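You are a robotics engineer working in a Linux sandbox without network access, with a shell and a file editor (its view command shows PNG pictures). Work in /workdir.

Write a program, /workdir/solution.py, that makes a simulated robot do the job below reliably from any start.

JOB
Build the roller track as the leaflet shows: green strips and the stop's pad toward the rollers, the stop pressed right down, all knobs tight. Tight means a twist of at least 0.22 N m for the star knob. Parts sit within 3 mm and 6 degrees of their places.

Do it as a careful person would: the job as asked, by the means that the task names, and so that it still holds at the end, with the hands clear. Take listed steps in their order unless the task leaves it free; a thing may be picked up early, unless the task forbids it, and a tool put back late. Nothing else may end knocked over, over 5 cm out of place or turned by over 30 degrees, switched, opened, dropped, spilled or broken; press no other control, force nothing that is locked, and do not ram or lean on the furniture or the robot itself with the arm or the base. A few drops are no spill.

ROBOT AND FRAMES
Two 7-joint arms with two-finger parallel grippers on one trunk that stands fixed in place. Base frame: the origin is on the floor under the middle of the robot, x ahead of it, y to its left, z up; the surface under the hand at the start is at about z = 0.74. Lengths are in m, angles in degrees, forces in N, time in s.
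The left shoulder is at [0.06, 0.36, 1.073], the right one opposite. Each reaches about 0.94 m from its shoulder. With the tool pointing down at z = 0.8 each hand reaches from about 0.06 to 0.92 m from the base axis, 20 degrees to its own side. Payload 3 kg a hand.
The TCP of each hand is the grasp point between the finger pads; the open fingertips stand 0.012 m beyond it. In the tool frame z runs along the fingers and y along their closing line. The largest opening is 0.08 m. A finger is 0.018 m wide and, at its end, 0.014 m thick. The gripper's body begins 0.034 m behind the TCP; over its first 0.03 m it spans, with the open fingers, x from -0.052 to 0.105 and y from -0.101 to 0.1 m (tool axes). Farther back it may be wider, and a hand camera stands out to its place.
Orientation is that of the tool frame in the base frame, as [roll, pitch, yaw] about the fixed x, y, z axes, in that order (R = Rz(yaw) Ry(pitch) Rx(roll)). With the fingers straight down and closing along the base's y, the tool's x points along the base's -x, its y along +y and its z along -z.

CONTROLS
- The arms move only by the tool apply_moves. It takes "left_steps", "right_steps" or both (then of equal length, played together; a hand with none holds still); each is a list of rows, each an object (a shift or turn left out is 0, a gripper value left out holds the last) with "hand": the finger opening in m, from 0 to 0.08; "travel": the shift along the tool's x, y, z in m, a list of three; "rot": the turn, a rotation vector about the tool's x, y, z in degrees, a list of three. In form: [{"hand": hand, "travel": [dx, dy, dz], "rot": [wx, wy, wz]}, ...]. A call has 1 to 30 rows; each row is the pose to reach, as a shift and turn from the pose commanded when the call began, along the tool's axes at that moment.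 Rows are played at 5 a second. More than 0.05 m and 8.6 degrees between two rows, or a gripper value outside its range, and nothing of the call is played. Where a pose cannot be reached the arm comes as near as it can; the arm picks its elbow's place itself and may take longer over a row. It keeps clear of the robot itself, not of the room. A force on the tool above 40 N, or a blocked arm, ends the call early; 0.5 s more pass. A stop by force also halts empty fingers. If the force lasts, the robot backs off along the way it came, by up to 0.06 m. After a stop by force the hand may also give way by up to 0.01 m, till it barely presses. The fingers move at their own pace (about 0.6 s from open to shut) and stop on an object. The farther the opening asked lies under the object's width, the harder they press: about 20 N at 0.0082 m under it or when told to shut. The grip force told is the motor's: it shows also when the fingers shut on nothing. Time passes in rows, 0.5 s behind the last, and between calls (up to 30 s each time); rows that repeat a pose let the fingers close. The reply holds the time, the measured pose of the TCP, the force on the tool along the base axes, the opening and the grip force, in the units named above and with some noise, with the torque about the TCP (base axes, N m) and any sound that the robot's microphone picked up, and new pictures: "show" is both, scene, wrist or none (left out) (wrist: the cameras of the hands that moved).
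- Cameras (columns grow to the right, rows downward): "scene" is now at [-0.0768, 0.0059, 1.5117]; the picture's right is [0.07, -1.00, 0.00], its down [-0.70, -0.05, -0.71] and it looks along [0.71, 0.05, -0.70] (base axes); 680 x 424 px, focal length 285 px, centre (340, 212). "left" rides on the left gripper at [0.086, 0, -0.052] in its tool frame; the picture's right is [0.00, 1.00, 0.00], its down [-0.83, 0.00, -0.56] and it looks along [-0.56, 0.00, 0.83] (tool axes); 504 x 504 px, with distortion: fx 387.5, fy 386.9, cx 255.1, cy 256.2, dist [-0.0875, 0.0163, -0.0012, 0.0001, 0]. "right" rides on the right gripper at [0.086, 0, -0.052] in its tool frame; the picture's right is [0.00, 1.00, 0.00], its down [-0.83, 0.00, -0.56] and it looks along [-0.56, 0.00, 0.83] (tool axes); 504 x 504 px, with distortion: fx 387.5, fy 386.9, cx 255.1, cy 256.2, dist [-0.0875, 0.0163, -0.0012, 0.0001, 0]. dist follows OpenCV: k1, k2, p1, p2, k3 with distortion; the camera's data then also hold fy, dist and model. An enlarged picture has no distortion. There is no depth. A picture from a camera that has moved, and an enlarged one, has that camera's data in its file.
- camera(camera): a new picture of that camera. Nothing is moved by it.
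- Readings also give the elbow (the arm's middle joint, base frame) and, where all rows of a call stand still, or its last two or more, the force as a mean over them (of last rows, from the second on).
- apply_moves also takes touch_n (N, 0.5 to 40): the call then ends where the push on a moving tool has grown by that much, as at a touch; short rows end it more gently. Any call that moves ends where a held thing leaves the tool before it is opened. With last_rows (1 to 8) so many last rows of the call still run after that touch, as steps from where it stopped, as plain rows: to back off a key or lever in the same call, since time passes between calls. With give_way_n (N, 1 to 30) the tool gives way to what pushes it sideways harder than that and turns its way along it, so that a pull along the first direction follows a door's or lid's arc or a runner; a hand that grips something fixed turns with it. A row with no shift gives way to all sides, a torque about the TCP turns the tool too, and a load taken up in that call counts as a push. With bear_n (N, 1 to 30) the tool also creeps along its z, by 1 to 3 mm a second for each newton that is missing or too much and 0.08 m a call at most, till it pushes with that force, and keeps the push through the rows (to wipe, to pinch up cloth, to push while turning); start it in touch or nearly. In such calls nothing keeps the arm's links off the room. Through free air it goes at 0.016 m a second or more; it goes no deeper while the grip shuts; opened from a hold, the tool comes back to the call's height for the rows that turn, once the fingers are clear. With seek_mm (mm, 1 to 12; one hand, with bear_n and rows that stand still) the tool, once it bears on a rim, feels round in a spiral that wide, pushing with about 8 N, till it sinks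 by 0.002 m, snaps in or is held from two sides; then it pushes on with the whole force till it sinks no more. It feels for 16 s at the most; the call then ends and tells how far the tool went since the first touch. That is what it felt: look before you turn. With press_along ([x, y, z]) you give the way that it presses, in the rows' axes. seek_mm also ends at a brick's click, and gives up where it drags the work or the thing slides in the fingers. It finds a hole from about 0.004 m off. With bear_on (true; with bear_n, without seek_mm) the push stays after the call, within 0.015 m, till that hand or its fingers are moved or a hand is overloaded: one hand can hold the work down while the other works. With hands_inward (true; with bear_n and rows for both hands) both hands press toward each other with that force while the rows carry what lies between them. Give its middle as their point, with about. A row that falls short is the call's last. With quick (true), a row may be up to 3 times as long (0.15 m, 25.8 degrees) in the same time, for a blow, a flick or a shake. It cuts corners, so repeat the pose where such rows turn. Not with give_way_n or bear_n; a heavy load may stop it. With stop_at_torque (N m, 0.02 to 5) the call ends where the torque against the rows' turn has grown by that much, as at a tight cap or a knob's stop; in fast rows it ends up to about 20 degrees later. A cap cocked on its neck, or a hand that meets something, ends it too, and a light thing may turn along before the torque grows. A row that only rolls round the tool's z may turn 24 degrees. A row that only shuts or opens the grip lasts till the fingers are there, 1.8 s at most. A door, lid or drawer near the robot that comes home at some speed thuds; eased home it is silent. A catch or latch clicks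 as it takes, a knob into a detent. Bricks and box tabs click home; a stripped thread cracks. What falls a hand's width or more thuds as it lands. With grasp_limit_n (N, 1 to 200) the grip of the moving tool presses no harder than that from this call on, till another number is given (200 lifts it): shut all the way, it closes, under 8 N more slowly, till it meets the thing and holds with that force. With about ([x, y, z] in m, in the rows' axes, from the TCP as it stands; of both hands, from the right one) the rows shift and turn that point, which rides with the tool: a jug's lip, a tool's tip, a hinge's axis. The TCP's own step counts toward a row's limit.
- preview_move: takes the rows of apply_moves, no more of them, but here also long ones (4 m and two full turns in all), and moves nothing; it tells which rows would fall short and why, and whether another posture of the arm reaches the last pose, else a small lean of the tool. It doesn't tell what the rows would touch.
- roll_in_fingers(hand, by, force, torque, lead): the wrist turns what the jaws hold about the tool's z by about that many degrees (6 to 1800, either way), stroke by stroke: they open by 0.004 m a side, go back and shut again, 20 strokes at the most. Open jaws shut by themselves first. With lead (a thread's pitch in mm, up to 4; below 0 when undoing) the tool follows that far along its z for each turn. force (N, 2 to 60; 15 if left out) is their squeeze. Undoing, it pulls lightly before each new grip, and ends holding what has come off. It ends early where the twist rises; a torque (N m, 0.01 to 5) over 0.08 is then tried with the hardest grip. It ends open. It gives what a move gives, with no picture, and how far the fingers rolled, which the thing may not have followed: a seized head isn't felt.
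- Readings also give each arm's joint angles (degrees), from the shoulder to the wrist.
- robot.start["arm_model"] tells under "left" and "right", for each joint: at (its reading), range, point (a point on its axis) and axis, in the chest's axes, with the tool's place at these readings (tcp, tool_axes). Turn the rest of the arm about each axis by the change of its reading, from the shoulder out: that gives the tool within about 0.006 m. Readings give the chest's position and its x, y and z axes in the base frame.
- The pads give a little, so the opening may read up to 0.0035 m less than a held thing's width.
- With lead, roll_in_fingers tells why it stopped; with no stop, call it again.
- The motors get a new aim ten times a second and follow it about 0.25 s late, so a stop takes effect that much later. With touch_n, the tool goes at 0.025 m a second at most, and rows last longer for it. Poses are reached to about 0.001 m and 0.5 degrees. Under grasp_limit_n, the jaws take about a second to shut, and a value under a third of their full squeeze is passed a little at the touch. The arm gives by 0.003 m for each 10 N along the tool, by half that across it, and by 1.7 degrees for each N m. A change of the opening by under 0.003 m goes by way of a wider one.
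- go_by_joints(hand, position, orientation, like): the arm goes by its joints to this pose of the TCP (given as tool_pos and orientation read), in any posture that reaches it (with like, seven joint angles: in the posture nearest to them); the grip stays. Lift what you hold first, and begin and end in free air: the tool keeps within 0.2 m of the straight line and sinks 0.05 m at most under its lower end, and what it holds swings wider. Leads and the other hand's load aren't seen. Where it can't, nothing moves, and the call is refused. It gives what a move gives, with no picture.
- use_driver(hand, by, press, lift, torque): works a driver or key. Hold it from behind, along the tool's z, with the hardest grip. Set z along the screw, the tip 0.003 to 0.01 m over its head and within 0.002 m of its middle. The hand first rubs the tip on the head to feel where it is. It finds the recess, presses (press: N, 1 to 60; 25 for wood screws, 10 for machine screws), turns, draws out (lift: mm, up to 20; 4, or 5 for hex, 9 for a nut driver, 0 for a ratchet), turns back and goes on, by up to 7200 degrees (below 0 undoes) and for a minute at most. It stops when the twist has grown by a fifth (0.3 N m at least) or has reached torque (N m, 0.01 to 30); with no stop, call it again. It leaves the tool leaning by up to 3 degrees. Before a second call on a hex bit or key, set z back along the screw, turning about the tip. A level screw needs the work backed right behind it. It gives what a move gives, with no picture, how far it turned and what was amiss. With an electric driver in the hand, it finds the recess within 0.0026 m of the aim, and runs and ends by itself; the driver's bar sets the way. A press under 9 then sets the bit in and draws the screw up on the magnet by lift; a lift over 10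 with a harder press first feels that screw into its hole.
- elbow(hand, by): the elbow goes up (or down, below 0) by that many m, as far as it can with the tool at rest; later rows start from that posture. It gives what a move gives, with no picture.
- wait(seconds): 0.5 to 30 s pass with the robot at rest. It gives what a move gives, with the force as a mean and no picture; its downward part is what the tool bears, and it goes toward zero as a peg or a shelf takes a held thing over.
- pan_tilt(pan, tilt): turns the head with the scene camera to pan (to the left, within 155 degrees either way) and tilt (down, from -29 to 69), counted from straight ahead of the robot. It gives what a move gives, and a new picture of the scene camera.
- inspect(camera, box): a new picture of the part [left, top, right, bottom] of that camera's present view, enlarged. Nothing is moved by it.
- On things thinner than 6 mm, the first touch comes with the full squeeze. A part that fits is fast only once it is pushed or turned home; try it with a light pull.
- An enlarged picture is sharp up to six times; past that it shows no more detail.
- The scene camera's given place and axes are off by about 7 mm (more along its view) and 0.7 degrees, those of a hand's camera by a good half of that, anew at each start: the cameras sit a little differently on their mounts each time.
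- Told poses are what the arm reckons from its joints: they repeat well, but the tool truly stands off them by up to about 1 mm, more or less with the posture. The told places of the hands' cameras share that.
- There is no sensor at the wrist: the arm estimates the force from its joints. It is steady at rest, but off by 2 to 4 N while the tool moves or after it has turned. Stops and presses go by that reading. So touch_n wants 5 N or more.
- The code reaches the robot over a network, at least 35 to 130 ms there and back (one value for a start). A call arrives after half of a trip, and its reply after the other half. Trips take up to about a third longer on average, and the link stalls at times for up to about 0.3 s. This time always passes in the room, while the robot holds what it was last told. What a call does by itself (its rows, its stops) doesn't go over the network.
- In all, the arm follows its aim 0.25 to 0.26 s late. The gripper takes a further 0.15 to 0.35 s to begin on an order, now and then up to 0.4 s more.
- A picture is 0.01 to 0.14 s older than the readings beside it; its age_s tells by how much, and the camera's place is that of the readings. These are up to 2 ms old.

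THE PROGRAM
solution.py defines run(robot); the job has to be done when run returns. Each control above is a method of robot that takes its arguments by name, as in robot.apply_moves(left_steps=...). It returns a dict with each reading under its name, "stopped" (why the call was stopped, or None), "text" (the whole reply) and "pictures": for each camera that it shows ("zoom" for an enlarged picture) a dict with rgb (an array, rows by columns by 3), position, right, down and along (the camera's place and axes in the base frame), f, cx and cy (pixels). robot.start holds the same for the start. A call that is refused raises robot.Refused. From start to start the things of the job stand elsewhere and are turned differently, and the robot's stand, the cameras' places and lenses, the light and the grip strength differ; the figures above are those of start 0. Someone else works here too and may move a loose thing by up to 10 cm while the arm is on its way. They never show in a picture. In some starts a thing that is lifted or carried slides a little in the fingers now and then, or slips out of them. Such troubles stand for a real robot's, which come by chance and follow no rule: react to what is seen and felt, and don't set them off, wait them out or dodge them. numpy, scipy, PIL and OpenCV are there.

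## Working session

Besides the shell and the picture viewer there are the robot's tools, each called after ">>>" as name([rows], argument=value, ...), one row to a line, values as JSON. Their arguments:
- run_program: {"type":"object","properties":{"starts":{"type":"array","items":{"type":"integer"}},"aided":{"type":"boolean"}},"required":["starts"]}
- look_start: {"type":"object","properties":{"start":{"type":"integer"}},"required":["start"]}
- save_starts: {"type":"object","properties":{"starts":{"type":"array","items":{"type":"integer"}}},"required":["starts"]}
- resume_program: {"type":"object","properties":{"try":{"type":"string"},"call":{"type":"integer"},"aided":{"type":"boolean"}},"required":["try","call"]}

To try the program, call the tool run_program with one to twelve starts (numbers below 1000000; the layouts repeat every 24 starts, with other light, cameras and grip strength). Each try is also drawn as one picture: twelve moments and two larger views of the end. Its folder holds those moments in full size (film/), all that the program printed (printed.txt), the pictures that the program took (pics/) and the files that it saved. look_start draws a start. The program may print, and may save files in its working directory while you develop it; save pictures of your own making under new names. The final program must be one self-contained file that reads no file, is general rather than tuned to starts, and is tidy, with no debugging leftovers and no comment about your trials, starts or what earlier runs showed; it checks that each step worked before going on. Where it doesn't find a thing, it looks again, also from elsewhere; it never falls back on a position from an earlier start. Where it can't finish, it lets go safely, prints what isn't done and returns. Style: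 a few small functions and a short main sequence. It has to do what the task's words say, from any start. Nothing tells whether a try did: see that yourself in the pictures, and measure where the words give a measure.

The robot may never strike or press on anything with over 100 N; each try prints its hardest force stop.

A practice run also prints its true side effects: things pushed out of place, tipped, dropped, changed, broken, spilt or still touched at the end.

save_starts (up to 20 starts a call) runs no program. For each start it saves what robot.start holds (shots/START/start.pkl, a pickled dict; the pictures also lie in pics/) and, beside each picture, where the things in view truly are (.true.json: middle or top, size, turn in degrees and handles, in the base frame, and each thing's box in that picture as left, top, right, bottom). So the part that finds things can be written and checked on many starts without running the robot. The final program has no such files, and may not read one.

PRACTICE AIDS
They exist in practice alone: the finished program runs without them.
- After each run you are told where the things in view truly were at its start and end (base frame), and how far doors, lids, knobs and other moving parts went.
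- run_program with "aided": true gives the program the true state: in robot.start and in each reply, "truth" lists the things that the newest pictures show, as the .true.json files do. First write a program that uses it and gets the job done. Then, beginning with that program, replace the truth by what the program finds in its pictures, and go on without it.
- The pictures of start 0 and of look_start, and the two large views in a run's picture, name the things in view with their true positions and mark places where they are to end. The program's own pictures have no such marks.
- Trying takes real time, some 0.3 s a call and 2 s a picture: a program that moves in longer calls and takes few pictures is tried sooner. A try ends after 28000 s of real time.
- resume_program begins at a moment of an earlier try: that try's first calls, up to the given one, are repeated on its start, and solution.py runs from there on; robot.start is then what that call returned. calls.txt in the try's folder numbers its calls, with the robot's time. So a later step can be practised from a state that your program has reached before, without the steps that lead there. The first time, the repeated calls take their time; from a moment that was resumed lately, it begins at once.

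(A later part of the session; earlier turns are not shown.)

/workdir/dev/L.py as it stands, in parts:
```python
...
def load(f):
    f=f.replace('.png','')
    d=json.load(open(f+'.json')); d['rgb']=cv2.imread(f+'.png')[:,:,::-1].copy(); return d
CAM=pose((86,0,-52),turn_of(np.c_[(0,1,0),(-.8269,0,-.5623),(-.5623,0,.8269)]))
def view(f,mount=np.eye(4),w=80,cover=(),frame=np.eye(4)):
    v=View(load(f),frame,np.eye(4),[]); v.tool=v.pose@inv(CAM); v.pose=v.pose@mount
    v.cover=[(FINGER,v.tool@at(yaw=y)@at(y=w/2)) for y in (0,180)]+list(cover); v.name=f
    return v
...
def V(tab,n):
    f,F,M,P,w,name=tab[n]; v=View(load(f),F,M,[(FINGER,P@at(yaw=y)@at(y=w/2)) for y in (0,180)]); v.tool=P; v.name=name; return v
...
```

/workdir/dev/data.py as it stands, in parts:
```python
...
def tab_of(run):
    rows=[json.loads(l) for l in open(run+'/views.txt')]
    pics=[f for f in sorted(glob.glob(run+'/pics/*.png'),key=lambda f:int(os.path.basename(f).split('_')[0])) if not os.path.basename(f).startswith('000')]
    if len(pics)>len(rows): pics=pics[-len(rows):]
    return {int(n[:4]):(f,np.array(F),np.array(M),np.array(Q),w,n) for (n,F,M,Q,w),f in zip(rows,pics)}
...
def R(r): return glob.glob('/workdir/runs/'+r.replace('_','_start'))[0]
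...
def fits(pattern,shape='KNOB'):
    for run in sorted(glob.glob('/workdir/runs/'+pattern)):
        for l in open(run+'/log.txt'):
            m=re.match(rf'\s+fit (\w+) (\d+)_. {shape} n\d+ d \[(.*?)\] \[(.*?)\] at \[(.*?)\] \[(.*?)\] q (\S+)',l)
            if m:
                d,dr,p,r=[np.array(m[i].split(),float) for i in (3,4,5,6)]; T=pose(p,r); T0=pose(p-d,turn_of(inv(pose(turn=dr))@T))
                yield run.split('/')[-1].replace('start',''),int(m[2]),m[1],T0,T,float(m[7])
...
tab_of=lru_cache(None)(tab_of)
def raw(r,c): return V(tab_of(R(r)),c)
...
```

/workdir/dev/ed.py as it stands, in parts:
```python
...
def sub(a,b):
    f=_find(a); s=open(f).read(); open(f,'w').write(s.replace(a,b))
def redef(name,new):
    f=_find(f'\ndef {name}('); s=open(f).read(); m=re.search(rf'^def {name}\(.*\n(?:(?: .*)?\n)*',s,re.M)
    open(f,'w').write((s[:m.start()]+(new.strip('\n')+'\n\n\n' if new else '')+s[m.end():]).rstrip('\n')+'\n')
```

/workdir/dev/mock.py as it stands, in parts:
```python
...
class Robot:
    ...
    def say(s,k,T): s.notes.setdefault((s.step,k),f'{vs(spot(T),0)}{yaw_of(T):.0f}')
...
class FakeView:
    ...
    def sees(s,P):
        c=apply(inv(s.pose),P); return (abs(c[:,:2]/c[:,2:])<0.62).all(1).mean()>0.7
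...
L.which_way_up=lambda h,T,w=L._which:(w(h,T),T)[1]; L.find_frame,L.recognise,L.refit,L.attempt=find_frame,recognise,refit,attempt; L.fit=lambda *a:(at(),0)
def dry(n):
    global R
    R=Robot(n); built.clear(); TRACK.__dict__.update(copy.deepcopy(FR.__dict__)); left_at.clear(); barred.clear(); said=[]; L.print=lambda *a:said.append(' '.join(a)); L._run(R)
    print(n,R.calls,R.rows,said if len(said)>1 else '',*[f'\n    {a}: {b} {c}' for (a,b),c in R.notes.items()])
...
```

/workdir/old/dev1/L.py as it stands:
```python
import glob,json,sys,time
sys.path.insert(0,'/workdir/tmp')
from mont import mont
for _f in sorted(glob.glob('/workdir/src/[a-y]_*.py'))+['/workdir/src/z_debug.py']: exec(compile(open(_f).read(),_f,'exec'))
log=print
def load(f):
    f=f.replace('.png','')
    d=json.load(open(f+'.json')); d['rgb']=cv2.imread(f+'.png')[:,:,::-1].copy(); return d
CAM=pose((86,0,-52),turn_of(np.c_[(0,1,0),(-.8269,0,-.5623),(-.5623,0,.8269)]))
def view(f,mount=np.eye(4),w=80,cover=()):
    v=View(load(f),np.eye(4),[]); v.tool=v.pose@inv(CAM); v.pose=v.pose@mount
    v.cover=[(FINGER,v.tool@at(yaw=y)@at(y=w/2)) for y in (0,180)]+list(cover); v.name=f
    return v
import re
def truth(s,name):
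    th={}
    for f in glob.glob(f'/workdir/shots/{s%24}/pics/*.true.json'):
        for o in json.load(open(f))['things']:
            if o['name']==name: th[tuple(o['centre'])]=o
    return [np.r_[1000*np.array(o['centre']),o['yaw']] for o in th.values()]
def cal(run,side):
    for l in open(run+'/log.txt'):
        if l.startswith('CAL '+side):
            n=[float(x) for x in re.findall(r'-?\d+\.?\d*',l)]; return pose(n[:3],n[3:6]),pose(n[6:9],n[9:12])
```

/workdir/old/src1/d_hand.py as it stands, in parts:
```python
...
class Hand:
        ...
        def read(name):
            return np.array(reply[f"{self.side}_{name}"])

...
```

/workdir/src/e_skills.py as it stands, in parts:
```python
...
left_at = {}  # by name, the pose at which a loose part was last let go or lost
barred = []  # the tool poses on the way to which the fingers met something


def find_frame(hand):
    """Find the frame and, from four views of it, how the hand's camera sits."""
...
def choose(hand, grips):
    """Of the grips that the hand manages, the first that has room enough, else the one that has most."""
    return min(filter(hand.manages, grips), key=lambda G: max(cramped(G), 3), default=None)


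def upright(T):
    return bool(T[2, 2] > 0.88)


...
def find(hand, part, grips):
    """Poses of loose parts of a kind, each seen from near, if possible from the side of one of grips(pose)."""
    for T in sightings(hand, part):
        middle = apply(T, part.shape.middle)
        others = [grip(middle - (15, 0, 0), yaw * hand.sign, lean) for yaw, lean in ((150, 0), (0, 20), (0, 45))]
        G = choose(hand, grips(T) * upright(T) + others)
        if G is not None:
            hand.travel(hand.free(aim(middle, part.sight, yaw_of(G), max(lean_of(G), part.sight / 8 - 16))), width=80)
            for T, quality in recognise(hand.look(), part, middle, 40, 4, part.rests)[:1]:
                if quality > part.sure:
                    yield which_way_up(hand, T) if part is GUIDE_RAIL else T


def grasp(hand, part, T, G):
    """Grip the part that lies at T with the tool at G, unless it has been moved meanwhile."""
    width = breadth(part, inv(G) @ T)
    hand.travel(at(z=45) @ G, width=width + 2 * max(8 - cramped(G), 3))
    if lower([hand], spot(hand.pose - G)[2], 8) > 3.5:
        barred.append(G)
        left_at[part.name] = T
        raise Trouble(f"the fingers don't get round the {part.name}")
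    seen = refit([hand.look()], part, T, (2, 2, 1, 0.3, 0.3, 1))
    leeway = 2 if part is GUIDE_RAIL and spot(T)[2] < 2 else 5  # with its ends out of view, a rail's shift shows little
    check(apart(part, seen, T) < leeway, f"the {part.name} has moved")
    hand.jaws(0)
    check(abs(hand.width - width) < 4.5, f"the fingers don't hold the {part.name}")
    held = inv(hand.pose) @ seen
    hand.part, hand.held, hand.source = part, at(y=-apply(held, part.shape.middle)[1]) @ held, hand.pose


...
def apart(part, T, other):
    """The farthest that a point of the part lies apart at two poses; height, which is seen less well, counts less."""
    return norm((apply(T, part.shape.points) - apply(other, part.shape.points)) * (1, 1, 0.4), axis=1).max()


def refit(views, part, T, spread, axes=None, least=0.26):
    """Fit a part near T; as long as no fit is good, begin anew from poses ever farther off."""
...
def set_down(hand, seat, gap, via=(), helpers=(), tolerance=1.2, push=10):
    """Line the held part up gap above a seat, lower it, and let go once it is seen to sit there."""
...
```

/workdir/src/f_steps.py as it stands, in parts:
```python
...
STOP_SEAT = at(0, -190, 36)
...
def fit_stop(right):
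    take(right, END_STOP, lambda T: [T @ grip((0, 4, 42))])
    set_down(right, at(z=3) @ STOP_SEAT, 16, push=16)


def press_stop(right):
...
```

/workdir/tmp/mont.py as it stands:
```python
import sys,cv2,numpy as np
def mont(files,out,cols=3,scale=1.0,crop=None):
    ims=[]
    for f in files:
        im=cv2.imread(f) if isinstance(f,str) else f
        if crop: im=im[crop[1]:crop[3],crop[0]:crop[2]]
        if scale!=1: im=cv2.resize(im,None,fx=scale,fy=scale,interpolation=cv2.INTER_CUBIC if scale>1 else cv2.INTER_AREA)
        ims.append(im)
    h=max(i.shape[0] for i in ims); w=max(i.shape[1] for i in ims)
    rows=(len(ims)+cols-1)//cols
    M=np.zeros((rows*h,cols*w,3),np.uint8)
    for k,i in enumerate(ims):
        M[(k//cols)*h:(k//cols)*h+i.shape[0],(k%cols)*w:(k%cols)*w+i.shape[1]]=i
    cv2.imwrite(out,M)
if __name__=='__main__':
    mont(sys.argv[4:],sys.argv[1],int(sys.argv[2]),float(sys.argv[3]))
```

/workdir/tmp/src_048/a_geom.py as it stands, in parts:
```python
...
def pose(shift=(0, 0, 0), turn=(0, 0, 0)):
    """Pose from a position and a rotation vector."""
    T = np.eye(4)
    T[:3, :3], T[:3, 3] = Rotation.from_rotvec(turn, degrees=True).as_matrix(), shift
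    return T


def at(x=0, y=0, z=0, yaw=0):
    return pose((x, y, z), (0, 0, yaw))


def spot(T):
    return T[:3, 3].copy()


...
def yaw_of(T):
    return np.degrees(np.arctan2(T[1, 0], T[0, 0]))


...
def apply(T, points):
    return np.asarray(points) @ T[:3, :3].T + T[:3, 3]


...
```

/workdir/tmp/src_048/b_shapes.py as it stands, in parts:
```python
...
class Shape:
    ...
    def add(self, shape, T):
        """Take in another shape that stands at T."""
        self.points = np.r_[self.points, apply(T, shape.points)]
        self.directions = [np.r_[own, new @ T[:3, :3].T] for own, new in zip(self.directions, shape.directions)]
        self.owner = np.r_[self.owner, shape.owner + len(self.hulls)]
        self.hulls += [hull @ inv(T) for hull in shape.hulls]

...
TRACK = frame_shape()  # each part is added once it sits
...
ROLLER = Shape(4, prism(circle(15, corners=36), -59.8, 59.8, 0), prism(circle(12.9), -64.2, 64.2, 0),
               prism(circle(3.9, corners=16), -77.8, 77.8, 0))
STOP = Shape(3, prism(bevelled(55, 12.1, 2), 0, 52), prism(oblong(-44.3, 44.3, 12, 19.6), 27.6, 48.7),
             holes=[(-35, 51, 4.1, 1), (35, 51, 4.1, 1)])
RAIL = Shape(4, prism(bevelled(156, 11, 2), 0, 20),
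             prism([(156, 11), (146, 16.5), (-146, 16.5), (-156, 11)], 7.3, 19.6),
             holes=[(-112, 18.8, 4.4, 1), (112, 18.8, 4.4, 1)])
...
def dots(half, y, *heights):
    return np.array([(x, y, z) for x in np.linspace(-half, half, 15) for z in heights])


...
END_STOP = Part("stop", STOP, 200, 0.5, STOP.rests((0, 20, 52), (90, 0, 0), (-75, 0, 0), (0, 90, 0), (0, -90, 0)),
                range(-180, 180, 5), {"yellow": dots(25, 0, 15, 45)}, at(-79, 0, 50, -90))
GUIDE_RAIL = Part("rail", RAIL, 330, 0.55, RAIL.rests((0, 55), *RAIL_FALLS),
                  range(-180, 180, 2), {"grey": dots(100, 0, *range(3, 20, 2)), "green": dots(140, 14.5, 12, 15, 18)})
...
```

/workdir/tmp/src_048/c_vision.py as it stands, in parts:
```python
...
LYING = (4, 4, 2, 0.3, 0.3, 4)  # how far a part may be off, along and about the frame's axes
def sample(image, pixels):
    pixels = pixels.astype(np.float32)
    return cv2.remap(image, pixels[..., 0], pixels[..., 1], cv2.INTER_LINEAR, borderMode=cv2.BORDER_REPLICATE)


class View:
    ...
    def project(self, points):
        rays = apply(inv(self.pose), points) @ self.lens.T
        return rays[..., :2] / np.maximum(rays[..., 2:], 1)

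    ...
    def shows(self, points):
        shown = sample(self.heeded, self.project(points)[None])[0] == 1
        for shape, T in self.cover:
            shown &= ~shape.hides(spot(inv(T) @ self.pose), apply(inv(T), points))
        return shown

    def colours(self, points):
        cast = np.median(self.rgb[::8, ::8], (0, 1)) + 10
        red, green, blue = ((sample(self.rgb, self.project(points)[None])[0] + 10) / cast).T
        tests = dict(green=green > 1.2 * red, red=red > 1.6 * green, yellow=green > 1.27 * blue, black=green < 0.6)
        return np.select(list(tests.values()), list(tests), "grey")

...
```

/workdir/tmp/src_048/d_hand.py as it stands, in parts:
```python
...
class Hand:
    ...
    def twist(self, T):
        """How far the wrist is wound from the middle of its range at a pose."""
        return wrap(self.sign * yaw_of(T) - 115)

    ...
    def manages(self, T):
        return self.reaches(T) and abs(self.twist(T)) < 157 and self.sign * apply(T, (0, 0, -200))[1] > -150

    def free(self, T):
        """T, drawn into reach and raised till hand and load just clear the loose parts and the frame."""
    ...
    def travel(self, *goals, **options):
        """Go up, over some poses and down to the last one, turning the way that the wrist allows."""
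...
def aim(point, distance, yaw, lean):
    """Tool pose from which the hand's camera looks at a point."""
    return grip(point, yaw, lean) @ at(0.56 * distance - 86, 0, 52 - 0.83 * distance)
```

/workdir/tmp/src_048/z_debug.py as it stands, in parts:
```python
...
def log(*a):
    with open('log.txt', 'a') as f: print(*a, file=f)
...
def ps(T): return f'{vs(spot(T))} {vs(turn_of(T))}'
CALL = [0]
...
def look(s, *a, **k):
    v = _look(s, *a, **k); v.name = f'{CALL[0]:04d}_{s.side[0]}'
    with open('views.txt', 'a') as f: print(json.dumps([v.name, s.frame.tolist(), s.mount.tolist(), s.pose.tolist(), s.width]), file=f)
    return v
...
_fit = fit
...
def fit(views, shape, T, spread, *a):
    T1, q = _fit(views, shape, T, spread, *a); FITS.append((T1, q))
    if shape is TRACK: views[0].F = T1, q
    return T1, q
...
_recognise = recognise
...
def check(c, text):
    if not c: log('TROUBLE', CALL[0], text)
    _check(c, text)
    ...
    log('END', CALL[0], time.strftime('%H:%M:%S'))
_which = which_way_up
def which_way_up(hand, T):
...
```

View /workdir/tmp/m.jpg

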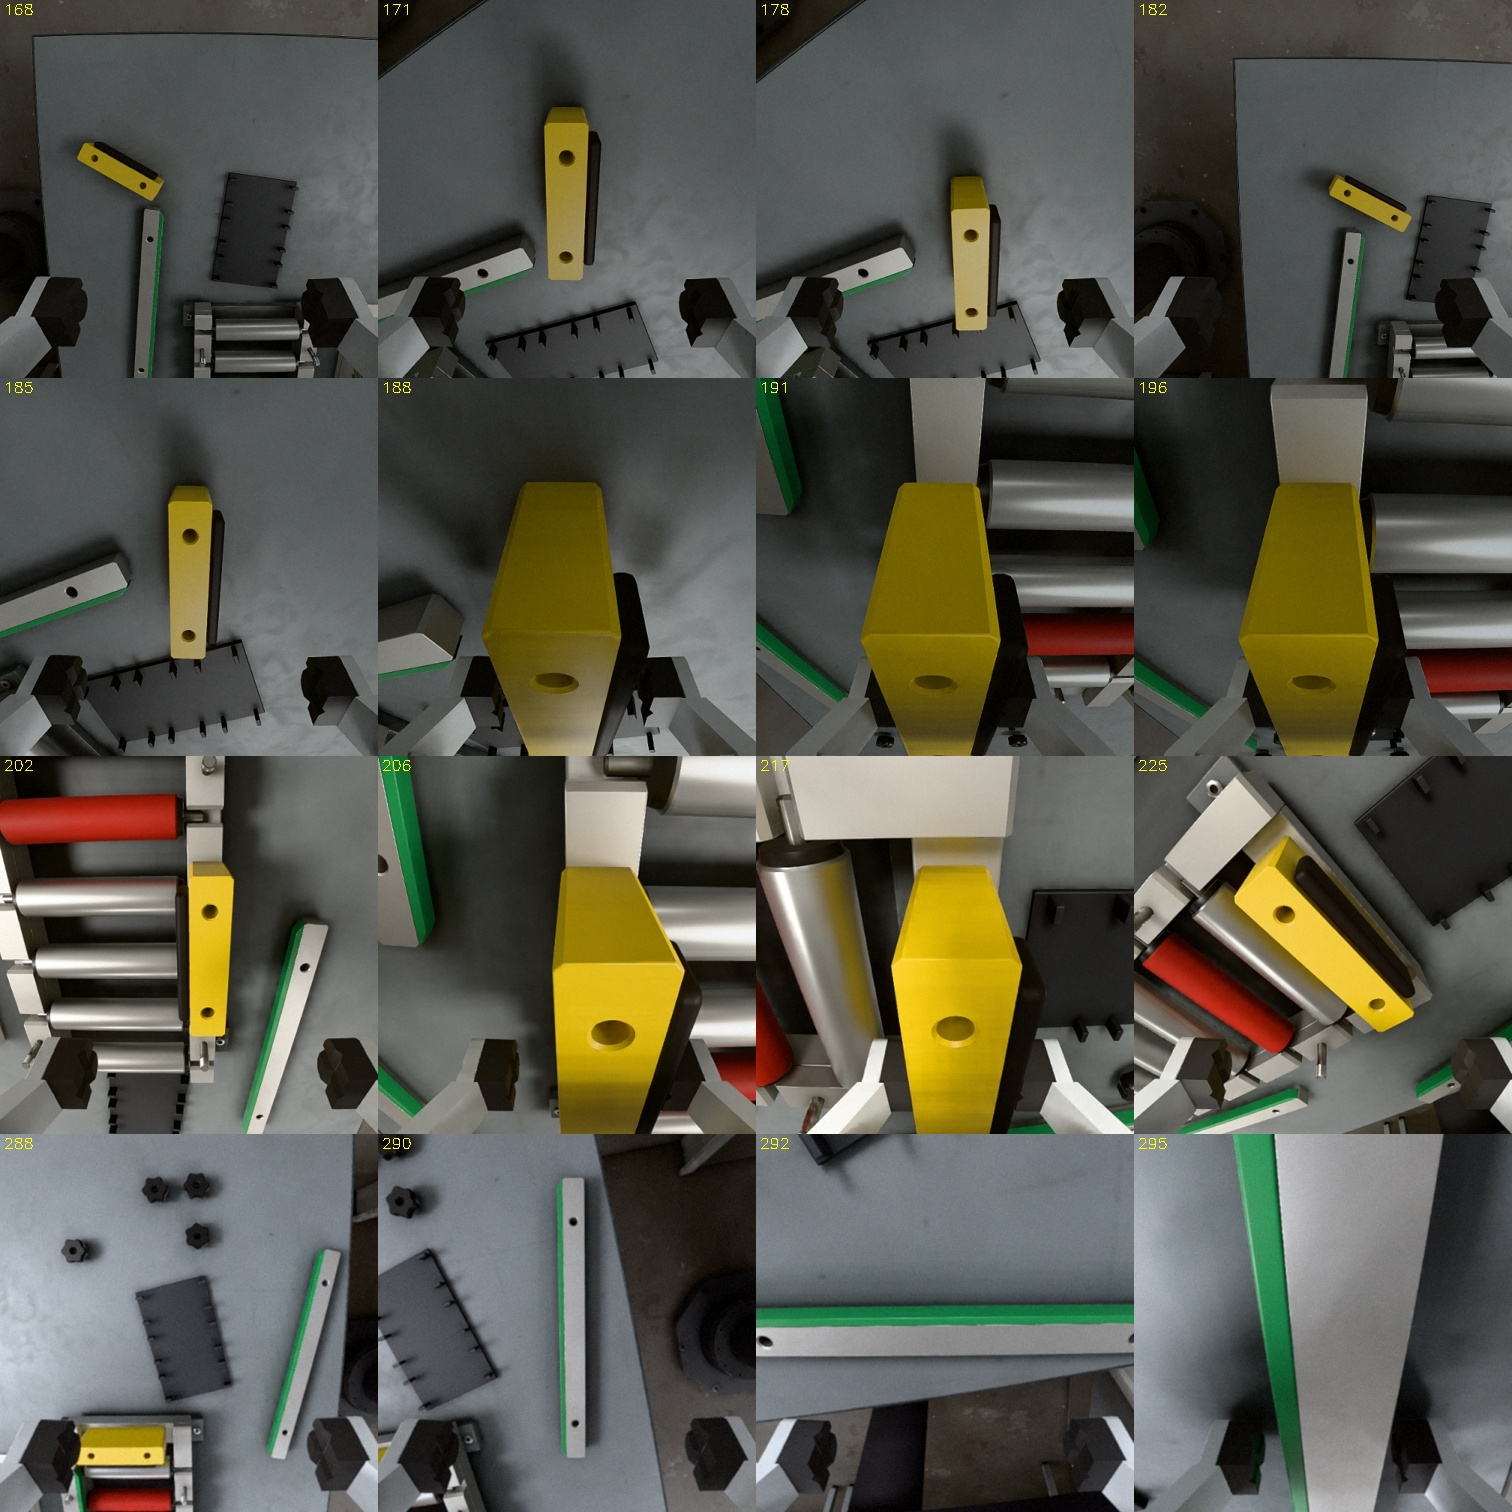

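```bash
cd /workdir/dev; export OMP_NUM_THREADS=1; cat data.py; cat > t57.py <<'E'
import L
from L import *
def calib(run,side):
    fs=[f for f in sorted(glob.glob(f'/workdir/runs/{run}/pics/*_{side}.png')) if not '000_' in f][:4]
    class H: pass
    h=H(); h.sign=1 if side=='left' else -1; h.frame=at(800,0,740); h.pose=at(); h.move=lambda *a,**k:0; it=iter(fs); h.look=lambda:view(next(it),frame=h.frame)
    find_frame(h); return lambda n,w=80: view(f'/workdir/runs/{run}/pics/{n:03d}_{side}.png',h.mount,w,frame=h.frame)
if __name__=='__main__':
    g=calib('048_start140','right')
    for a,b,c in (290,292,295),(307,309,312):
        T,q=L._recognise(g(a),GUIDE_RAIL,np.array([-250,-288,10]),40,4,GUIDE_RAIL.rests)[0]; print(ps(T),q)
        print([L._fit([g(b)],RAIL,X,LYING)[1] for X in (T,T@pose((0,0,20),(0,180,0)))], ps(L._fit([g(b)],RAIL,T,LYING)[0]))
        S=refit([g(c,44)],GUIDE_RAIL,T,(2,2,1,.3,.3,1)); print(apart(GUIDE_RAIL,S,T))
    g=calib('048_start133','right')
    for y in range(-140,141,56): TRACK.add(ROLLER,at(0,y,40))
    for T,q in L._recognise(g(202),END_STOP,np.array([-75,0,76]),40,4,END_STOP.rests): print(ps(T),q)
    for yaw in -90,90: T,q=L._fit([g(202)],STOP,at(-79,0,50,yaw),LYING); print(ps(T),q)
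E
python3 t57.py | cut -c1-200
```

```text
"""all recorded looks: run, call, kind, part, pose, quality, the built parts at that time"""
import L,copy
from L import *
P={p.name:p for p in (STEEL_ROLLER,BRAKE_ROLLER,END_STOP,GUIDE_RAIL,STAR_KNOB)}
def tab_of(run):
    rows=[json.loads(l) for l in open(run+'/views.txt')]
    pics=[f for f in sorted(glob.glob(run+'/pics/*.png'),key=lambda f:int(os.path.basename(f).split('_')[0])) if not os.path.basename(f).startswith('000')]
    if len(pics)>len(rows): pics=pics[-len(rows):]
    return {int(n[:4]):(f,np.array(F),np.array(M),np.array(Q),w,n) for (n,F,M,Q,w),f in zip(rows,pics)}
BARE=copy.deepcopy(TRACK.__dict__)
def set_track(run,call):
    st=[s for s in map(json.loads,open(run+'/states.txt')) if s['call']<call][-1]
    TRACK.__dict__.update(copy.deepcopy(BARE))
    for n,T in st['built']:
        T=np.array(T); x,y,z=spot(T)
        TRACK.add(getattr(L,n),{'ROLLER':at(0,28*round(y/28),40),'STOP':STOP_SEAT,'RAIL':at(79*np.sign(x),0,50,90*np.sign(x)),'KNOB':T}[n])
def R(r): return glob.glob('/workdir/runs/'+r.replace('_','_start'))[0]
def get(r,call): set_track(R(r),call); return V(tab_of(R(r)),call)
def seen(pattern):
    for run in sorted(glob.glob('/workdir/runs/'+pattern)):
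        lines=open(run+'/log.txt').read().split('\n')
        for i,l in enumerate(lines):
            m=re.match(r'\s+seen (\d+)_. ([a-z ]+) \[(.*?)\](-?\d+):(\S+)',l)
            if m: yield run.split('/')[-1].replace('start',''),int(m[1]),P[m[2]],at(*map(float,m[3].split()),float(m[4])),float(m[5]),any('fit take' in x or 'fit grasp' in x for x in lines[i:i+5]) and not any('seen' in x for x in lines[i+1:i+4])
def centre(v):
    e,d=spot(v.pose),v.pose[:3,2]; return e-d*e[2]/d[2]
def show(found,n=3): return ' '.join(f'{vs(spot(T),0)}{yaw_of(T):.0f} up{vs(T[2,:3],2)}:{q:.2f}' for T,q in found[:n])
def fits(pattern,shape='KNOB'):
    for run in sorted(glob.glob('/workdir/runs/'+pattern)):
        for l in open(run+'/log.txt'):
            m=re.match(rf'\s+fit (\w+) (\d+)_. {shape} n\d+ d \[(.*?)\] \[(.*?)\] at \[(.*?)\] \[(.*?)\] q (\S+)',l)
            if m:
                d,dr,p,r=[np.array(m[i].split(),float) for i in (3,4,5,6)]; T=pose(p,r); T0=pose(p-d,turn_of(inv(pose(turn=dr))@T))
                yield run.split('/')[-1].replace('start',''),int(m[2]),m[1],T0,T,float(m[7])
from functools import lru_cache
tab_of=lru_cache(None)(tab_of)
def raw(r,c): return V(tab_of(R(r)),c)
def tile(items,cols=5,size=320,half=26):
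    ims=[]
    for v,sh,T,txt in items:
        m=apply(T,sh.middle); k=size/2/(half*v.lens[0,0]/norm(m-spot(v.pose))); u=v.project(m)
        A=np.array([[k,0,size/2-k*u[0]],[0,k,size/2-k*u[1]]]); im=cv2.warpAffine(v.rgb,A,(size,size),flags=cv2.INTER_CUBIC); im=(255*(im.clip(0,255)/255)**.65).astype(np.uint8)[:,:,::-1].copy()
        Q=apply(T,v.outline(sh,T)[0])
        for p in v.project(Q[v.shows(Q)])*k+A[:,2]: cv2.circle(im,tuple((p*16).astype(int).tolist()),16,(0,0,255),-1,cv2.LINE_AA,4)
        cv2.putText(im,txt,(3,14),0,.45,(0,255,255),1); ims.append(im)
    ims+=[0*ims[0]]*(-len(ims)%cols); cv2.imwrite('/workdir/tmp/m.jpg',np.vstack([np.hstack(ims[i:i+cols]) for i in range(0,len(ims),cols)]))
CAL [2.25 1.10 -5.06 0.19 0.25 -0.61 1.10 -0.12 5.80 0.08 -0.10 0.67] q 0.57
CAL [-0.23 2.74 -5.17 0.01 0.46 -0.55 1.10 -0.10 5.77 0.08 -0.10 0.67] q 0.57
CAL [-0.54 -0.35 -6.16 -0.22 0.27 -0.72 1.11 -0.12 5.77 0.08 -0.10 0.67] q 0.57
CAL [3.73 -0.97 -6.41 -0.31 -0.32 -0.96 1.15 -0.08 5.74 0.08 -0.11 0.70] q 0.57
[-251.1 -289.4 0.1] [-0.0 -0.0 -101.8] 0.8413446168912838
[np.float64(0.883894025299683), np.float64(0.5699549598561116)] [-251.8 -289.8 -0.7] [-0.0 -0.0 -101.8]
    fit <module> /workdir/runs/048_start140/pics/295_right.png RAIL n2 d [-1.7 0.4 -0.3] [-0.0 0.0 -0.1] at [-252.8 -289.0 -0.2] [-0.0 -0.0 -101.9] q 0.97
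2.1072355648987844
[-251.1 -289.4 0.1] [-0.0 -0.0 -101.7] 0.8667286224535464
[np.float64(0.9970710926490569), np.float64(0.5539330540354583)] [-252.0 -290.0 -0.6] [-0.0 0.0 -101.8]
    fit <module> /workdir/runs/048_start140/pics/312_right.png RAIL n2 d [-1.7 0.4 -0.4] [-0.0 0.0 -0.2] at [-252.8 -289.1 -0.4] [-0.0 -0.0 -101.9] q 0.93
2.179166910875655
CAL [-1.59 -3.73 3.60 -0.93 0.76 1.04 -2.91 5.67 -4.09 0.77 -0.08 -1.25] q 0.35
CAL [7.23 0.44 -0.83 -0.01 -0.28 -0.17 -5.00 -0.10 1.13 -0.01 -0.39 -0.05] q 0.68
CAL [1.99 6.79 -0.59 0.35 0.03 -0.03 -4.99 -0.09 1.13 -0.01 -0.39 -0.06] q 0.68
CAL [-1.99 6.30 -0.62 0.25 -0.17 0.07 -4.97 -0.10 1.12 -0.02 -0.39 -0.04] q 0.68
[-79.4 0.1 50.2] [-0.0 0.0 89.8] 0.5956085907565624
[-79.3 0.1 50.0] [-0.0 -0.0 -90.2] 0.8637431752255612
[-79.4 0.1 49.9] [-0.0 0.0 89.8] 0.7435736933131593
```

```bash
cd /workdir/dev; export OMP_NUM_THREADS=1; cat > t58.py <<'E'
from data import *
import collections
H=collections.defaultdict(list)
def ratio(v,T,side):
    P=apply(T,dots(20,12*side,36,40,44))
    if not v.shows(P).all(): return
    c=np.median(sample(v.rgb,v.project(P)[None])[0],0)+10
    return c[1]/c[2],np.mean(v.colours(P)=='yellow')
for run in sorted(glob.glob('/workdir/runs/0[34][036]_*')):
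    if not os.path.exists(run+'/states.txt'): continue
    st={s['step']:s['call'] for s in map(json.loads,open(run+'/states.txt'))}
    if 0 not in st or 11 not in st: continue
    tab=tab_of(run); r=run.split('/')[-1].replace('start','')
    loose=[(c,T) for _,c,k,_,T,q in fits(run.split('/')[-1],'STOP') if k in('grasp','take')][:1]
    n=collections.Counter()
    for c,(f,F,M,Q,w,name) in tab.items():
        if c>st[10]: T,kind=STOP_SEAT,'seat'
        elif loose and loose[0][0]-9<c<loose[0][0]: T,kind=loose[0][1],'loose'
        else: continue
        e=spot(inv(T)@Q@CAM)-(0,0,40); side=np.sign(e[1])
        if (abs(e[1])-12)/norm(e)<.25 or n[kind,side]>2: continue
        x=ratio(V(tab,c),T,side)
        if x: H[kind,side].append((round(x[0],2),round(x[1],2),r,c)); n[kind,side]+=1
for k,o in H.items():
    o.sort(); print(k,len(o),[(float(a),float(b),c,d) for a,b,c,d in o[:3]+o[-3:]],'yellow share',np.percentile([x[1] for x in o],(0,5,50,95,100)))
E
time python3 t58.py
```

```text
('seat', np.float64(-1.0)) 142 [(3.819999933242798, 1.0, '030_92', 199), (4.289999961853027, 1.0, '046_123', 172), (4.46999979019165, 1.0, '030_93', 189), (13.680000305175781, 1.0, '036_98', 268), (13.760000228881836, 1.0, '046_131', 257), (14.199999809265137, 1.0, '036_107', 254)] yellow share [1. 1. 1. 1. 1.]
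('seat', np.float64(1.0)) 12 [(0.8700000047683716, 0.0, '030_84', 477), (0.8999999761581421, 0.31, '036_102', 803), (0.9100000262260437, 0.02, '030_93', 743), (1.059999942779541, 0.33, '030_93', 532), (1.149999976158142, 0.33, '043_108', 801), (1.7200000286102295, 0.67, '043_112', 547)] yellow share [0.   0.   0.2  0.48 0.67]
real	2m31.306s
user	2m5.655s
sys	0m48.033s
```

```bash
cd /workdir/dev; export OMP_NUM_THREADS=1; python3 - <<'E'
from ed import *
redef('which_way_up','''
def side_view(hand, point, yaws):
    """A picture of a point from the first of some sides that the hand manages."""
    G = choose(hand, [hand.free(aim(point, 180, yaw, 0)) for yaw in yaws])
    check(G is not None, "the part's side is out of reach")
    hand.travel(G, width=80)
    return hand.look()


def which_way_up(hand, T):
    """From above, a rail looks much the same upside down: tell its pose by a look from the side of its strip."""
    view = side_view(hand, apply(T, RAIL.middle), yaw_of(T) + np.copysign(90, T[2, 2]) + np.array([0, 25, -25]))
    return max(T, T @ pose((0, 0, 20), (0, 180, 0)), key=lambda T: fit([view], RAIL, T, LYING)[1] + 0.06 * T[2, 2])


def which_way_round(hand, T):
    """From above, the stop's pad hardly shows: tell its pose by whether one of its broad sides is bare and yellow."""
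    yaws = sorted(yaw_of(T) + np.array([90, -90]), key=lambda yaw: abs(hand.twist(at(yaw=yaw))))
    view = side_view(hand, apply(T, STOP.middle), yaws)
    side = np.sign(spot(inv(T) @ view.pose)[1])
    _, green, blue = np.median(sample(view.rgb, view.project(apply(T, [dots(20, 12 * side, 30, 36)]))), (0, 1)) + 10
    return T if (green > 2.2 * blue) == (side < 0) else T @ at(yaw=180)
''')
sub('''                if quality > part.sure:
                    yield which_way_up(hand, T) if part is GUIDE_RAIL else T
''','''                if quality > part.sure and part is GUIDE_RAIL:
                    yield which_way_up(hand, T)
                elif quality > part.sure:
                    yield which_way_round(hand, T) if part is END_STOP and upright(T) else T
''')
sub('''    leeway = 2 if part is GUIDE_RAIL and spot(T)[2] < 2 else 5  # with its ends out of view, a rail's shift shows little
    check(apart(part, seen, T) < leeway, f"the {part.name} has moved")
''','''    # With its ends out of view, a rail's shift shows little: be strict, unless it has been found there twice.
    strict = part is GUIDE_RAIL and spot(T)[2] < 2 and all(norm(spot(T - other)) > 4 for other in visited)
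    visited.append(T)
    check(apart(part, seen, T) < (2 if strict else 5), f"the {part.name} has moved")
''')
sub('''barred = []  # the tool poses on the way to which the fingers met something
''','''barred = []  # the tool poses on the way to which the fingers met something
visited = []  # the poses of the parts that the fingers have been round
''')
sub('''    set_down(right, at(z=3) @ STOP_SEAT, 16, push=16)
''','''    set_down(right, at(z=3) @ STOP_SEAT, 16, push=16)
    check(which_way_round(right, STOP_SEAT) is STOP_SEAT, "the stop's pad faces away from the rollers")
''')
E
cat >> ../src/z_debug.py <<'E'
_round = which_way_round
def which_way_round(hand, T):
    T1 = _round(hand, T); log('    way round', f'{CALL[0]:04d}_{hand.side[0]}', 'kept' if T1 is T else 'TURNED'); return T1
E
python3 - <<'E'
s=open('mock.py').read()
s=s.replace("def dry(n):","""def fake_round(h,T):
    v=side_view(h,apply(T,STOP.middle),sorted(yaw_of(T)+np.array([90,-90]),key=lambda y:abs(h.twist(at(yaw=y))))); e=spot(inv(T)@v.pose)
    if abs(e[1])<85 or not v.sees(apply(T,STOP.points)): R.say('poor side view',inv(T)@v.pose)
    return T
L.which_way_round=fake_round
def dry(n):""")
open('mock.py','w').write(s)
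E
cat > t59.py <<'E'
from t57 import *
g=calib('048_start133','right')
class H: twist=lambda s,T:0
L.side_view=lambda *a:g(225)
for T in STOP_SEAT,STOP_SEAT@at(yaw=180): print(yaw_of(T),yaw_of(L._round(H(),T)))
import data
v=data.raw('046_123',172); L.side_view=lambda *a:v
for T in STOP_SEAT,STOP_SEAT@at(yaw=180): print(yaw_of(T),yaw_of(L._round(H(),T)))
E
python3 t59.py | grep -v CAL & (python3 mock.py 0 1 2 3 4 5 6 7 8 9 10 11 > ../tmp/a.txt & python3 mock.py 12 13 14 15 16 17 18 19 20 21 22 23 > ../tmp/b.txt; wait); wait; cat ../tmp/a.txt ../tmp/b.txt
```

```text
0.0 180.0
180.0 180.0
0.0 0.0
180.0 -1.4033418597069752e-14
0 253 1954 
1 253 1939 
2 253 1958 
3 253 1972 
4 253 1948 
5 253 1941 
6 253 1940 
7 253 1959 
8 253 1961 
9 253 1955 
10 253 1965 
11 253 1934 
12 253 1938 
13 253 1942 
14 253 1955 
15 253 1941 
16 253 1942 
17 253 1958 
18 254 1987 
19 253 1945 
20 253 1969 
21 253 1949 
22 253 1960 
23 253 1966 
```

```bash
cd /workdir; python3 - <<'E'
import glob,json,os,numpy as np
fs=sorted(glob.glob('runs/048_start142/pics/*.png'),key=lambda f:int(os.path.basename(f).split('_')[0]))
last=None;o=[]
for f in fs:
    n=int(os.path.basename(f).split('_')[0])
    if n<270: continue
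    d=json.load(open(f[:-4]+'.json')); R=np.c_[d['right'],d['down'],d['along']]@np.c_[(0,1,0),(-.8269,0,-.5623),(-.5623,0,.8269)].T
    p=1000*np.array(d['position'])-R@(86,0,-52)-(827,12,740)
    if abs(abs(p[0])-79)<15 and abs(abs(p[1])-112)<12 and 96<p[2]<106: o.append(f'{n}{os.path.basename(f).split("_")[1][0]}{np.round(p,1)}')
print(*o,sep='\n')
E
grep -B6 "thread hasn" runs/046_*/log.txt | grep -E 'fit measure|#' | sed -E 's/runs.046_start//; s/.log.txt//; s/ q \[.*//; s/ +/ /g' | cut -c1-150
```

```text
338l[ 79.3 112.2 100.9]
357l[ 78.4 111.5 101.3]
562r[ -77.  -112.3   99.4]
667r[-76.5 110.8 102.9]
669r[-77.2 112.3 102. ]
775r[  81.4 -112.1  101.6]
793r[  81.3 -111.7  101.8]
810r[  81.7 -112.2  102.7]
828r[  80.7 -113.6  102.7]
830r[  80.8 -112.3  102.5]
847r[  81.3 -112.6  101.5]
120- fit measure 0590_r KNOB n50 d [-0.4 -0.5 2.4] [-0.0 -0.2 -0.4] at [-79.7 112.0 86.2] [0.3 -0.2 -20.4] q 0.36 F[-0.1 -0.5 -0.9]0.68
120- #591 r 1138.3 [-77.6 113.6 102.7] yaw 40.6 lean 34.4 F [0.9 0.0 -0.4] M [0.11 -0.05 0.16] w 32.6 27.8
120- fit measure 0592_r KNOB n58 d [0.3 0.1 0.0] [-0.1 0.1 0.1] at [-78.8 111.9 83.0] [-0.4 0.3 -19.8] q 0.32 F[-0.1 -0.6 -1.0]0.67
120- #593 r 1141.8 [-77.3 113.5 97.8] yaw 40.6 lean 34.5 F [-1.3 -1.4 6.0] M [-0.14 0.28 0.03] w 32.8 28.0
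120- #594 r 1143.6 [-76.1 112.5 97.5] yaw -5.5 lean 34.5 F [0.6 -0.2 4.0] M [-0.04 0.03 -0.08] w 32.8 28.2
120- #595 r 1147.6 [-76.7 112.1 114.0] yaw -5.4 lean 34.3 F [0.4 -0.3 -0.8] M [-0.01 -0.02 -0.04] w 32.8 28.4
122- fit measure 0494_r KNOB n2 d [-0.6 0.4 -0.8] [0.0 -0.0 0.0] at [-79.7 -111.1 83.5] [0.2 -0.3 -175.3] q 0.60 F[0.3 -1.3 -0.4]0.58
122- #495 r 862.9 [-77.8 -112.6 97.9] yaw 4.7 lean 0.6 F [-0.7 1.0 -1.0] M [-0.55 -0.17 0.26] w 32.5 29.9
122- fit measure 0496_r KNOB n2 d [0.0 -0.3 0.2] [0.0 0.0 0.0] at [-79.1 -112.4 82.9] [0.2 -0.3 -175.3] q 0.60 F[0.4 -1.4 -0.3]0.62
122- #497 r 865.3 [-78.4 -112.2 93.4] yaw 5.2 lean 0.4 F [-3.9 0.0 8.1] M [-0.24 -0.05 0.00] w 32.1 29.2
122- #498 r 869.6 [-79.0 -111.9 93.4] yaw -145.1 lean 0.5 F [1.0 -2.6 6.3] M [0.54 0.22 -0.46] w 31.9 28.3
122- #499 r 873.6 [-80.5 -112.1 109.4] yaw -145.1 lean 0.4 F [2.2 -0.4 -1.6] M [0.09 0.02 0.11] w 31.9 28.4
126- #641 r 1259.4 [-75.7 114.8 106.5] yaw 40.9 lean 35.3 F [0.4 -0.9 -0.3] M [0.15 -0.14 0.07] w 33.0 21.6
126- fit measure 0642_r KNOB n38 d [-0.1 0.1 1.8] [-0.0 -0.2 -0.4] at [-79.5 112.2 85.6] [-0.1 0.2 159.8] q 0.40 F[1.4 0.1 0.0]0.60
126- #643 r 1261.9 [-74.6 114.6 104.7] yaw 41.2 lean 35.7 F [1.5 -1.4 0.6] M [0.15 0.02 0.13] w 33.0 21.9
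126- #644 r 1263.5 [-75.1 114.5 96.9] yaw 41.2 lean 35.7 F [-1.6 0.9 2.4] M [-0.14 -0.21 -0.08] w 32.3 21.8
126- #645 r 1265.2 [-74.9 112.0 96.8] yaw -4.5 lean 36.2 F [0.2 -1.1 1.5] M [0.14 0.11 0.07] w 32.3 22.0
126- #646 r 1269.2 [-74.7 110.9 115.7] yaw -4.7 lean 35.9 F [-1.6 1.0 -0.9] M [-0.10 -0.02 -0.29] w 32.3 21.9
130- fit measure 0613_r KNOB n44 d [-0.1 -0.2 -0.7] [-0.2 -0.1 0.1] at [-79.1 111.2 82.6] [-0.5 -0.1 -19.8] q 0.38 F[0.3 0.1 -0.6]0.63
130- #614 r 1295.8 [-77.2 113.9 101.2] yaw 40.0 lean 35.3 F [1.6 -0.6 -0.9] M [0.07 -0.02 0.00] w 33.0 22.8
130- fit measure 0615_r KNOB n44 d [0.0 -0.4 0.5] [-0.4 -0.3 -0.1] at [-79.0 112.2 83.7] [-0.3 -0.3 -19.9] q 0.38 F[0.4 -0.0 -1.1]0.61
130- #616 r 1299.0 [-76.6 113.4 95.2] yaw 40.0 lean 35.7 F [-1.7 -2.6 5.6] M [0.24 0.19 0.36] w 33.0 22.0
130- #617 r 1300.8 [-76.5 111.9 95.3] yaw -5.8 lean 35.7 F [-4.0 -1.6 3.4] M [-0.45 -0.40 -0.16] w 33.0 21.7
130- #618 r 1304.8 [-76.8 112.2 112.3] yaw -5.8 lean 35.6 F [0.9 1.0 0.5] M [-0.04 0.13 -0.59] w 33.0 21.9
131- fit measure 0613_r KNOB n2 d [-0.6 -0.6 -0.3] [0.0 0.0 -0.0] at [-80.1 110.6 102.4] [-0.0 0.3 40.6] q 0.65 F[0.6 0.1 0.8]0.72
131- #614 r 1185.8 [-77.9 112.3 103.1] yaw 40.1 lean 34.9 F [0.1 1.0 0.1] M [-0.04 -0.03 0.06] w 33.0 41.8
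131- fit measure 0615_r KNOB n2 d [0.1 -0.0 -0.3] [0.0 0.0 -0.0] at [-78.6 111.6 84.1] [-0.0 0.3 40.6] q 0.62 F[0.3 0.2 0.9]0.69
131- #616 r 1188.3 [-77.8 113.3 96.6] yaw 40.1 lean 35.2 F [-1.3 -1.1 4.8] M [-0.11 0.06 0.04] w 33.0 42.1
131- #617 r 1190.1 [-77.4 112.2 96.6] yaw -6.1 lean 35.3 F [-2.4 -1.4 5.0] M [-0.17 -0.02 -0.21] w 33.0 42.1
131- #618 r 1194.1 [-77.7 111.9 113.6] yaw -6.0 lean 35.2 F [0.5 0.3 -1.0] M [0.08 -0.01 -0.03] w 32.9 41.7
131- fit measure 0631_r KNOB n2 d [-0.6 -0.6 -0.4] [0.0 0.0 -0.0] at [-80.1 110.9 102.0] [-0.1 0.1 -19.7] q 0.67 F[0.5 0.2 0.7]0.68
131- #632 r 1225.3 [-78.0 114.0 103.1] yaw 39.9 lean 35.0 F [-1.8 0.9 0.2] M [-0.26 0.08 -0.12] w 33.0 42.0
131- fit measure 0633_r KNOB n2 d [-0.1 -0.3 -0.4] [0.0 0.0 0.0] at [-79.1 112.7 83.5] [0.0 0.1 -19.7] q 0.61 F[0.5 0.1 1.0]0.70
131- #634 r 1228.0 [-78.0 113.5 96.7] yaw 39.9 lean 35.2 F [-0.4 -2.0 4.2] M [0.22 0.12 0.14] w 33.0 41.7
131- #635 r 1229.8 [-77.8 112.4 96.6] yaw -5.9 lean 35.3 F [-0.7 0.1 4.6] M [-0.03 -0.29 -0.14] w 33.0 42.2
131- #636 r 1233.7 [-77.5 112.8 113.9] yaw -5.8 lean 35.0 F [1.4 1.0 -2.2] M [0.04 0.07 -0.05] w 33.0 42.2
```

```bash
cd /workdir; cat src/[a-y]_*.py > solution.py; rm -rf tmp/src_049; cp -r src tmp/src_049; cp solution.py tmp/final_049.py; awk 'length>120' solution.py | wc -l; diff tmp/final_048.py solution.py; python3 -B -c "import solution"
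```

```text
0
539a540
> visited = []  # the poses of the parts that the fingers have been round
600a602,609
> def side_view(hand, point, yaws):
>     """A picture of a point from the first of some sides that the hand manages."""
>     G = choose(hand, [hand.free(aim(point, 180, yaw, 0)) for yaw in yaws])
>     check(G is not None, "the part's side is out of reach")
>     hand.travel(G, width=80)
>     return hand.look()
> 
> 
603,607c612
<     yaw = yaw_of(T) + np.copysign(90, T[2, 2])
<     G = choose(hand, [hand.free(aim(apply(T, RAIL.middle), 180, yaw + aside, 0)) for aside in (0, 25, -25)])
<     check(G is not None, "the rail lies out of reach")
<     hand.travel(G)
<     view = hand.look()
---
>     view = side_view(hand, apply(T, RAIL.middle), yaw_of(T) + np.copysign(90, T[2, 2]) + np.array([0, 25, -25]))
610a616,624
> def which_way_round(hand, T):
>     """From above, the stop's pad hardly shows: tell its pose by whether one of its broad sides is bare and yellow."""
>     yaws = sorted(yaw_of(T) + np.array([90, -90]), key=lambda yaw: abs(hand.twist(at(yaw=yaw))))
>     view = side_view(hand, apply(T, STOP.middle), yaws)
>     side = np.sign(spot(inv(T) @ view.pose)[1])
>     _, green, blue = np.median(sample(view.rgb, view.project(apply(T, [dots(20, 12 * side, 30, 36)]))), (0, 1)) + 10
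>     return T if (green > 2.2 * blue) == (side < 0) else T @ at(yaw=180)
> 
> 
620,621c634,637
<                 if quality > part.sure:
<                     yield which_way_up(hand, T) if part is GUIDE_RAIL else T
---
>                 if quality > part.sure and part is GUIDE_RAIL:
>                     yield which_way_up(hand, T)
>                 elif quality > part.sure:
>                     yield which_way_round(hand, T) if part is END_STOP and upright(T) else T
633,634c649,652
<     leeway = 2 if part is GUIDE_RAIL and spot(T)[2] < 2 else 5  # with its ends out of view, a rail's shift shows little
<     check(apart(part, seen, T) < leeway, f"the {part.name} has moved")
---
>     # With its ends out of view, a rail's shift shows little: be strict, unless it has been found there twice.
>     strict = part is GUIDE_RAIL and spot(T)[2] < 2 and all(norm(spot(T - other)) > 4 for other in visited)
>     visited.append(T)
>     check(apart(part, seen, T) < (2 if strict else 5), f"the {part.name} has moved")
846a865
>     check(which_way_round(right, STOP_SEAT) is STOP_SEAT, "the stop's pad faces away from the rollers")
```

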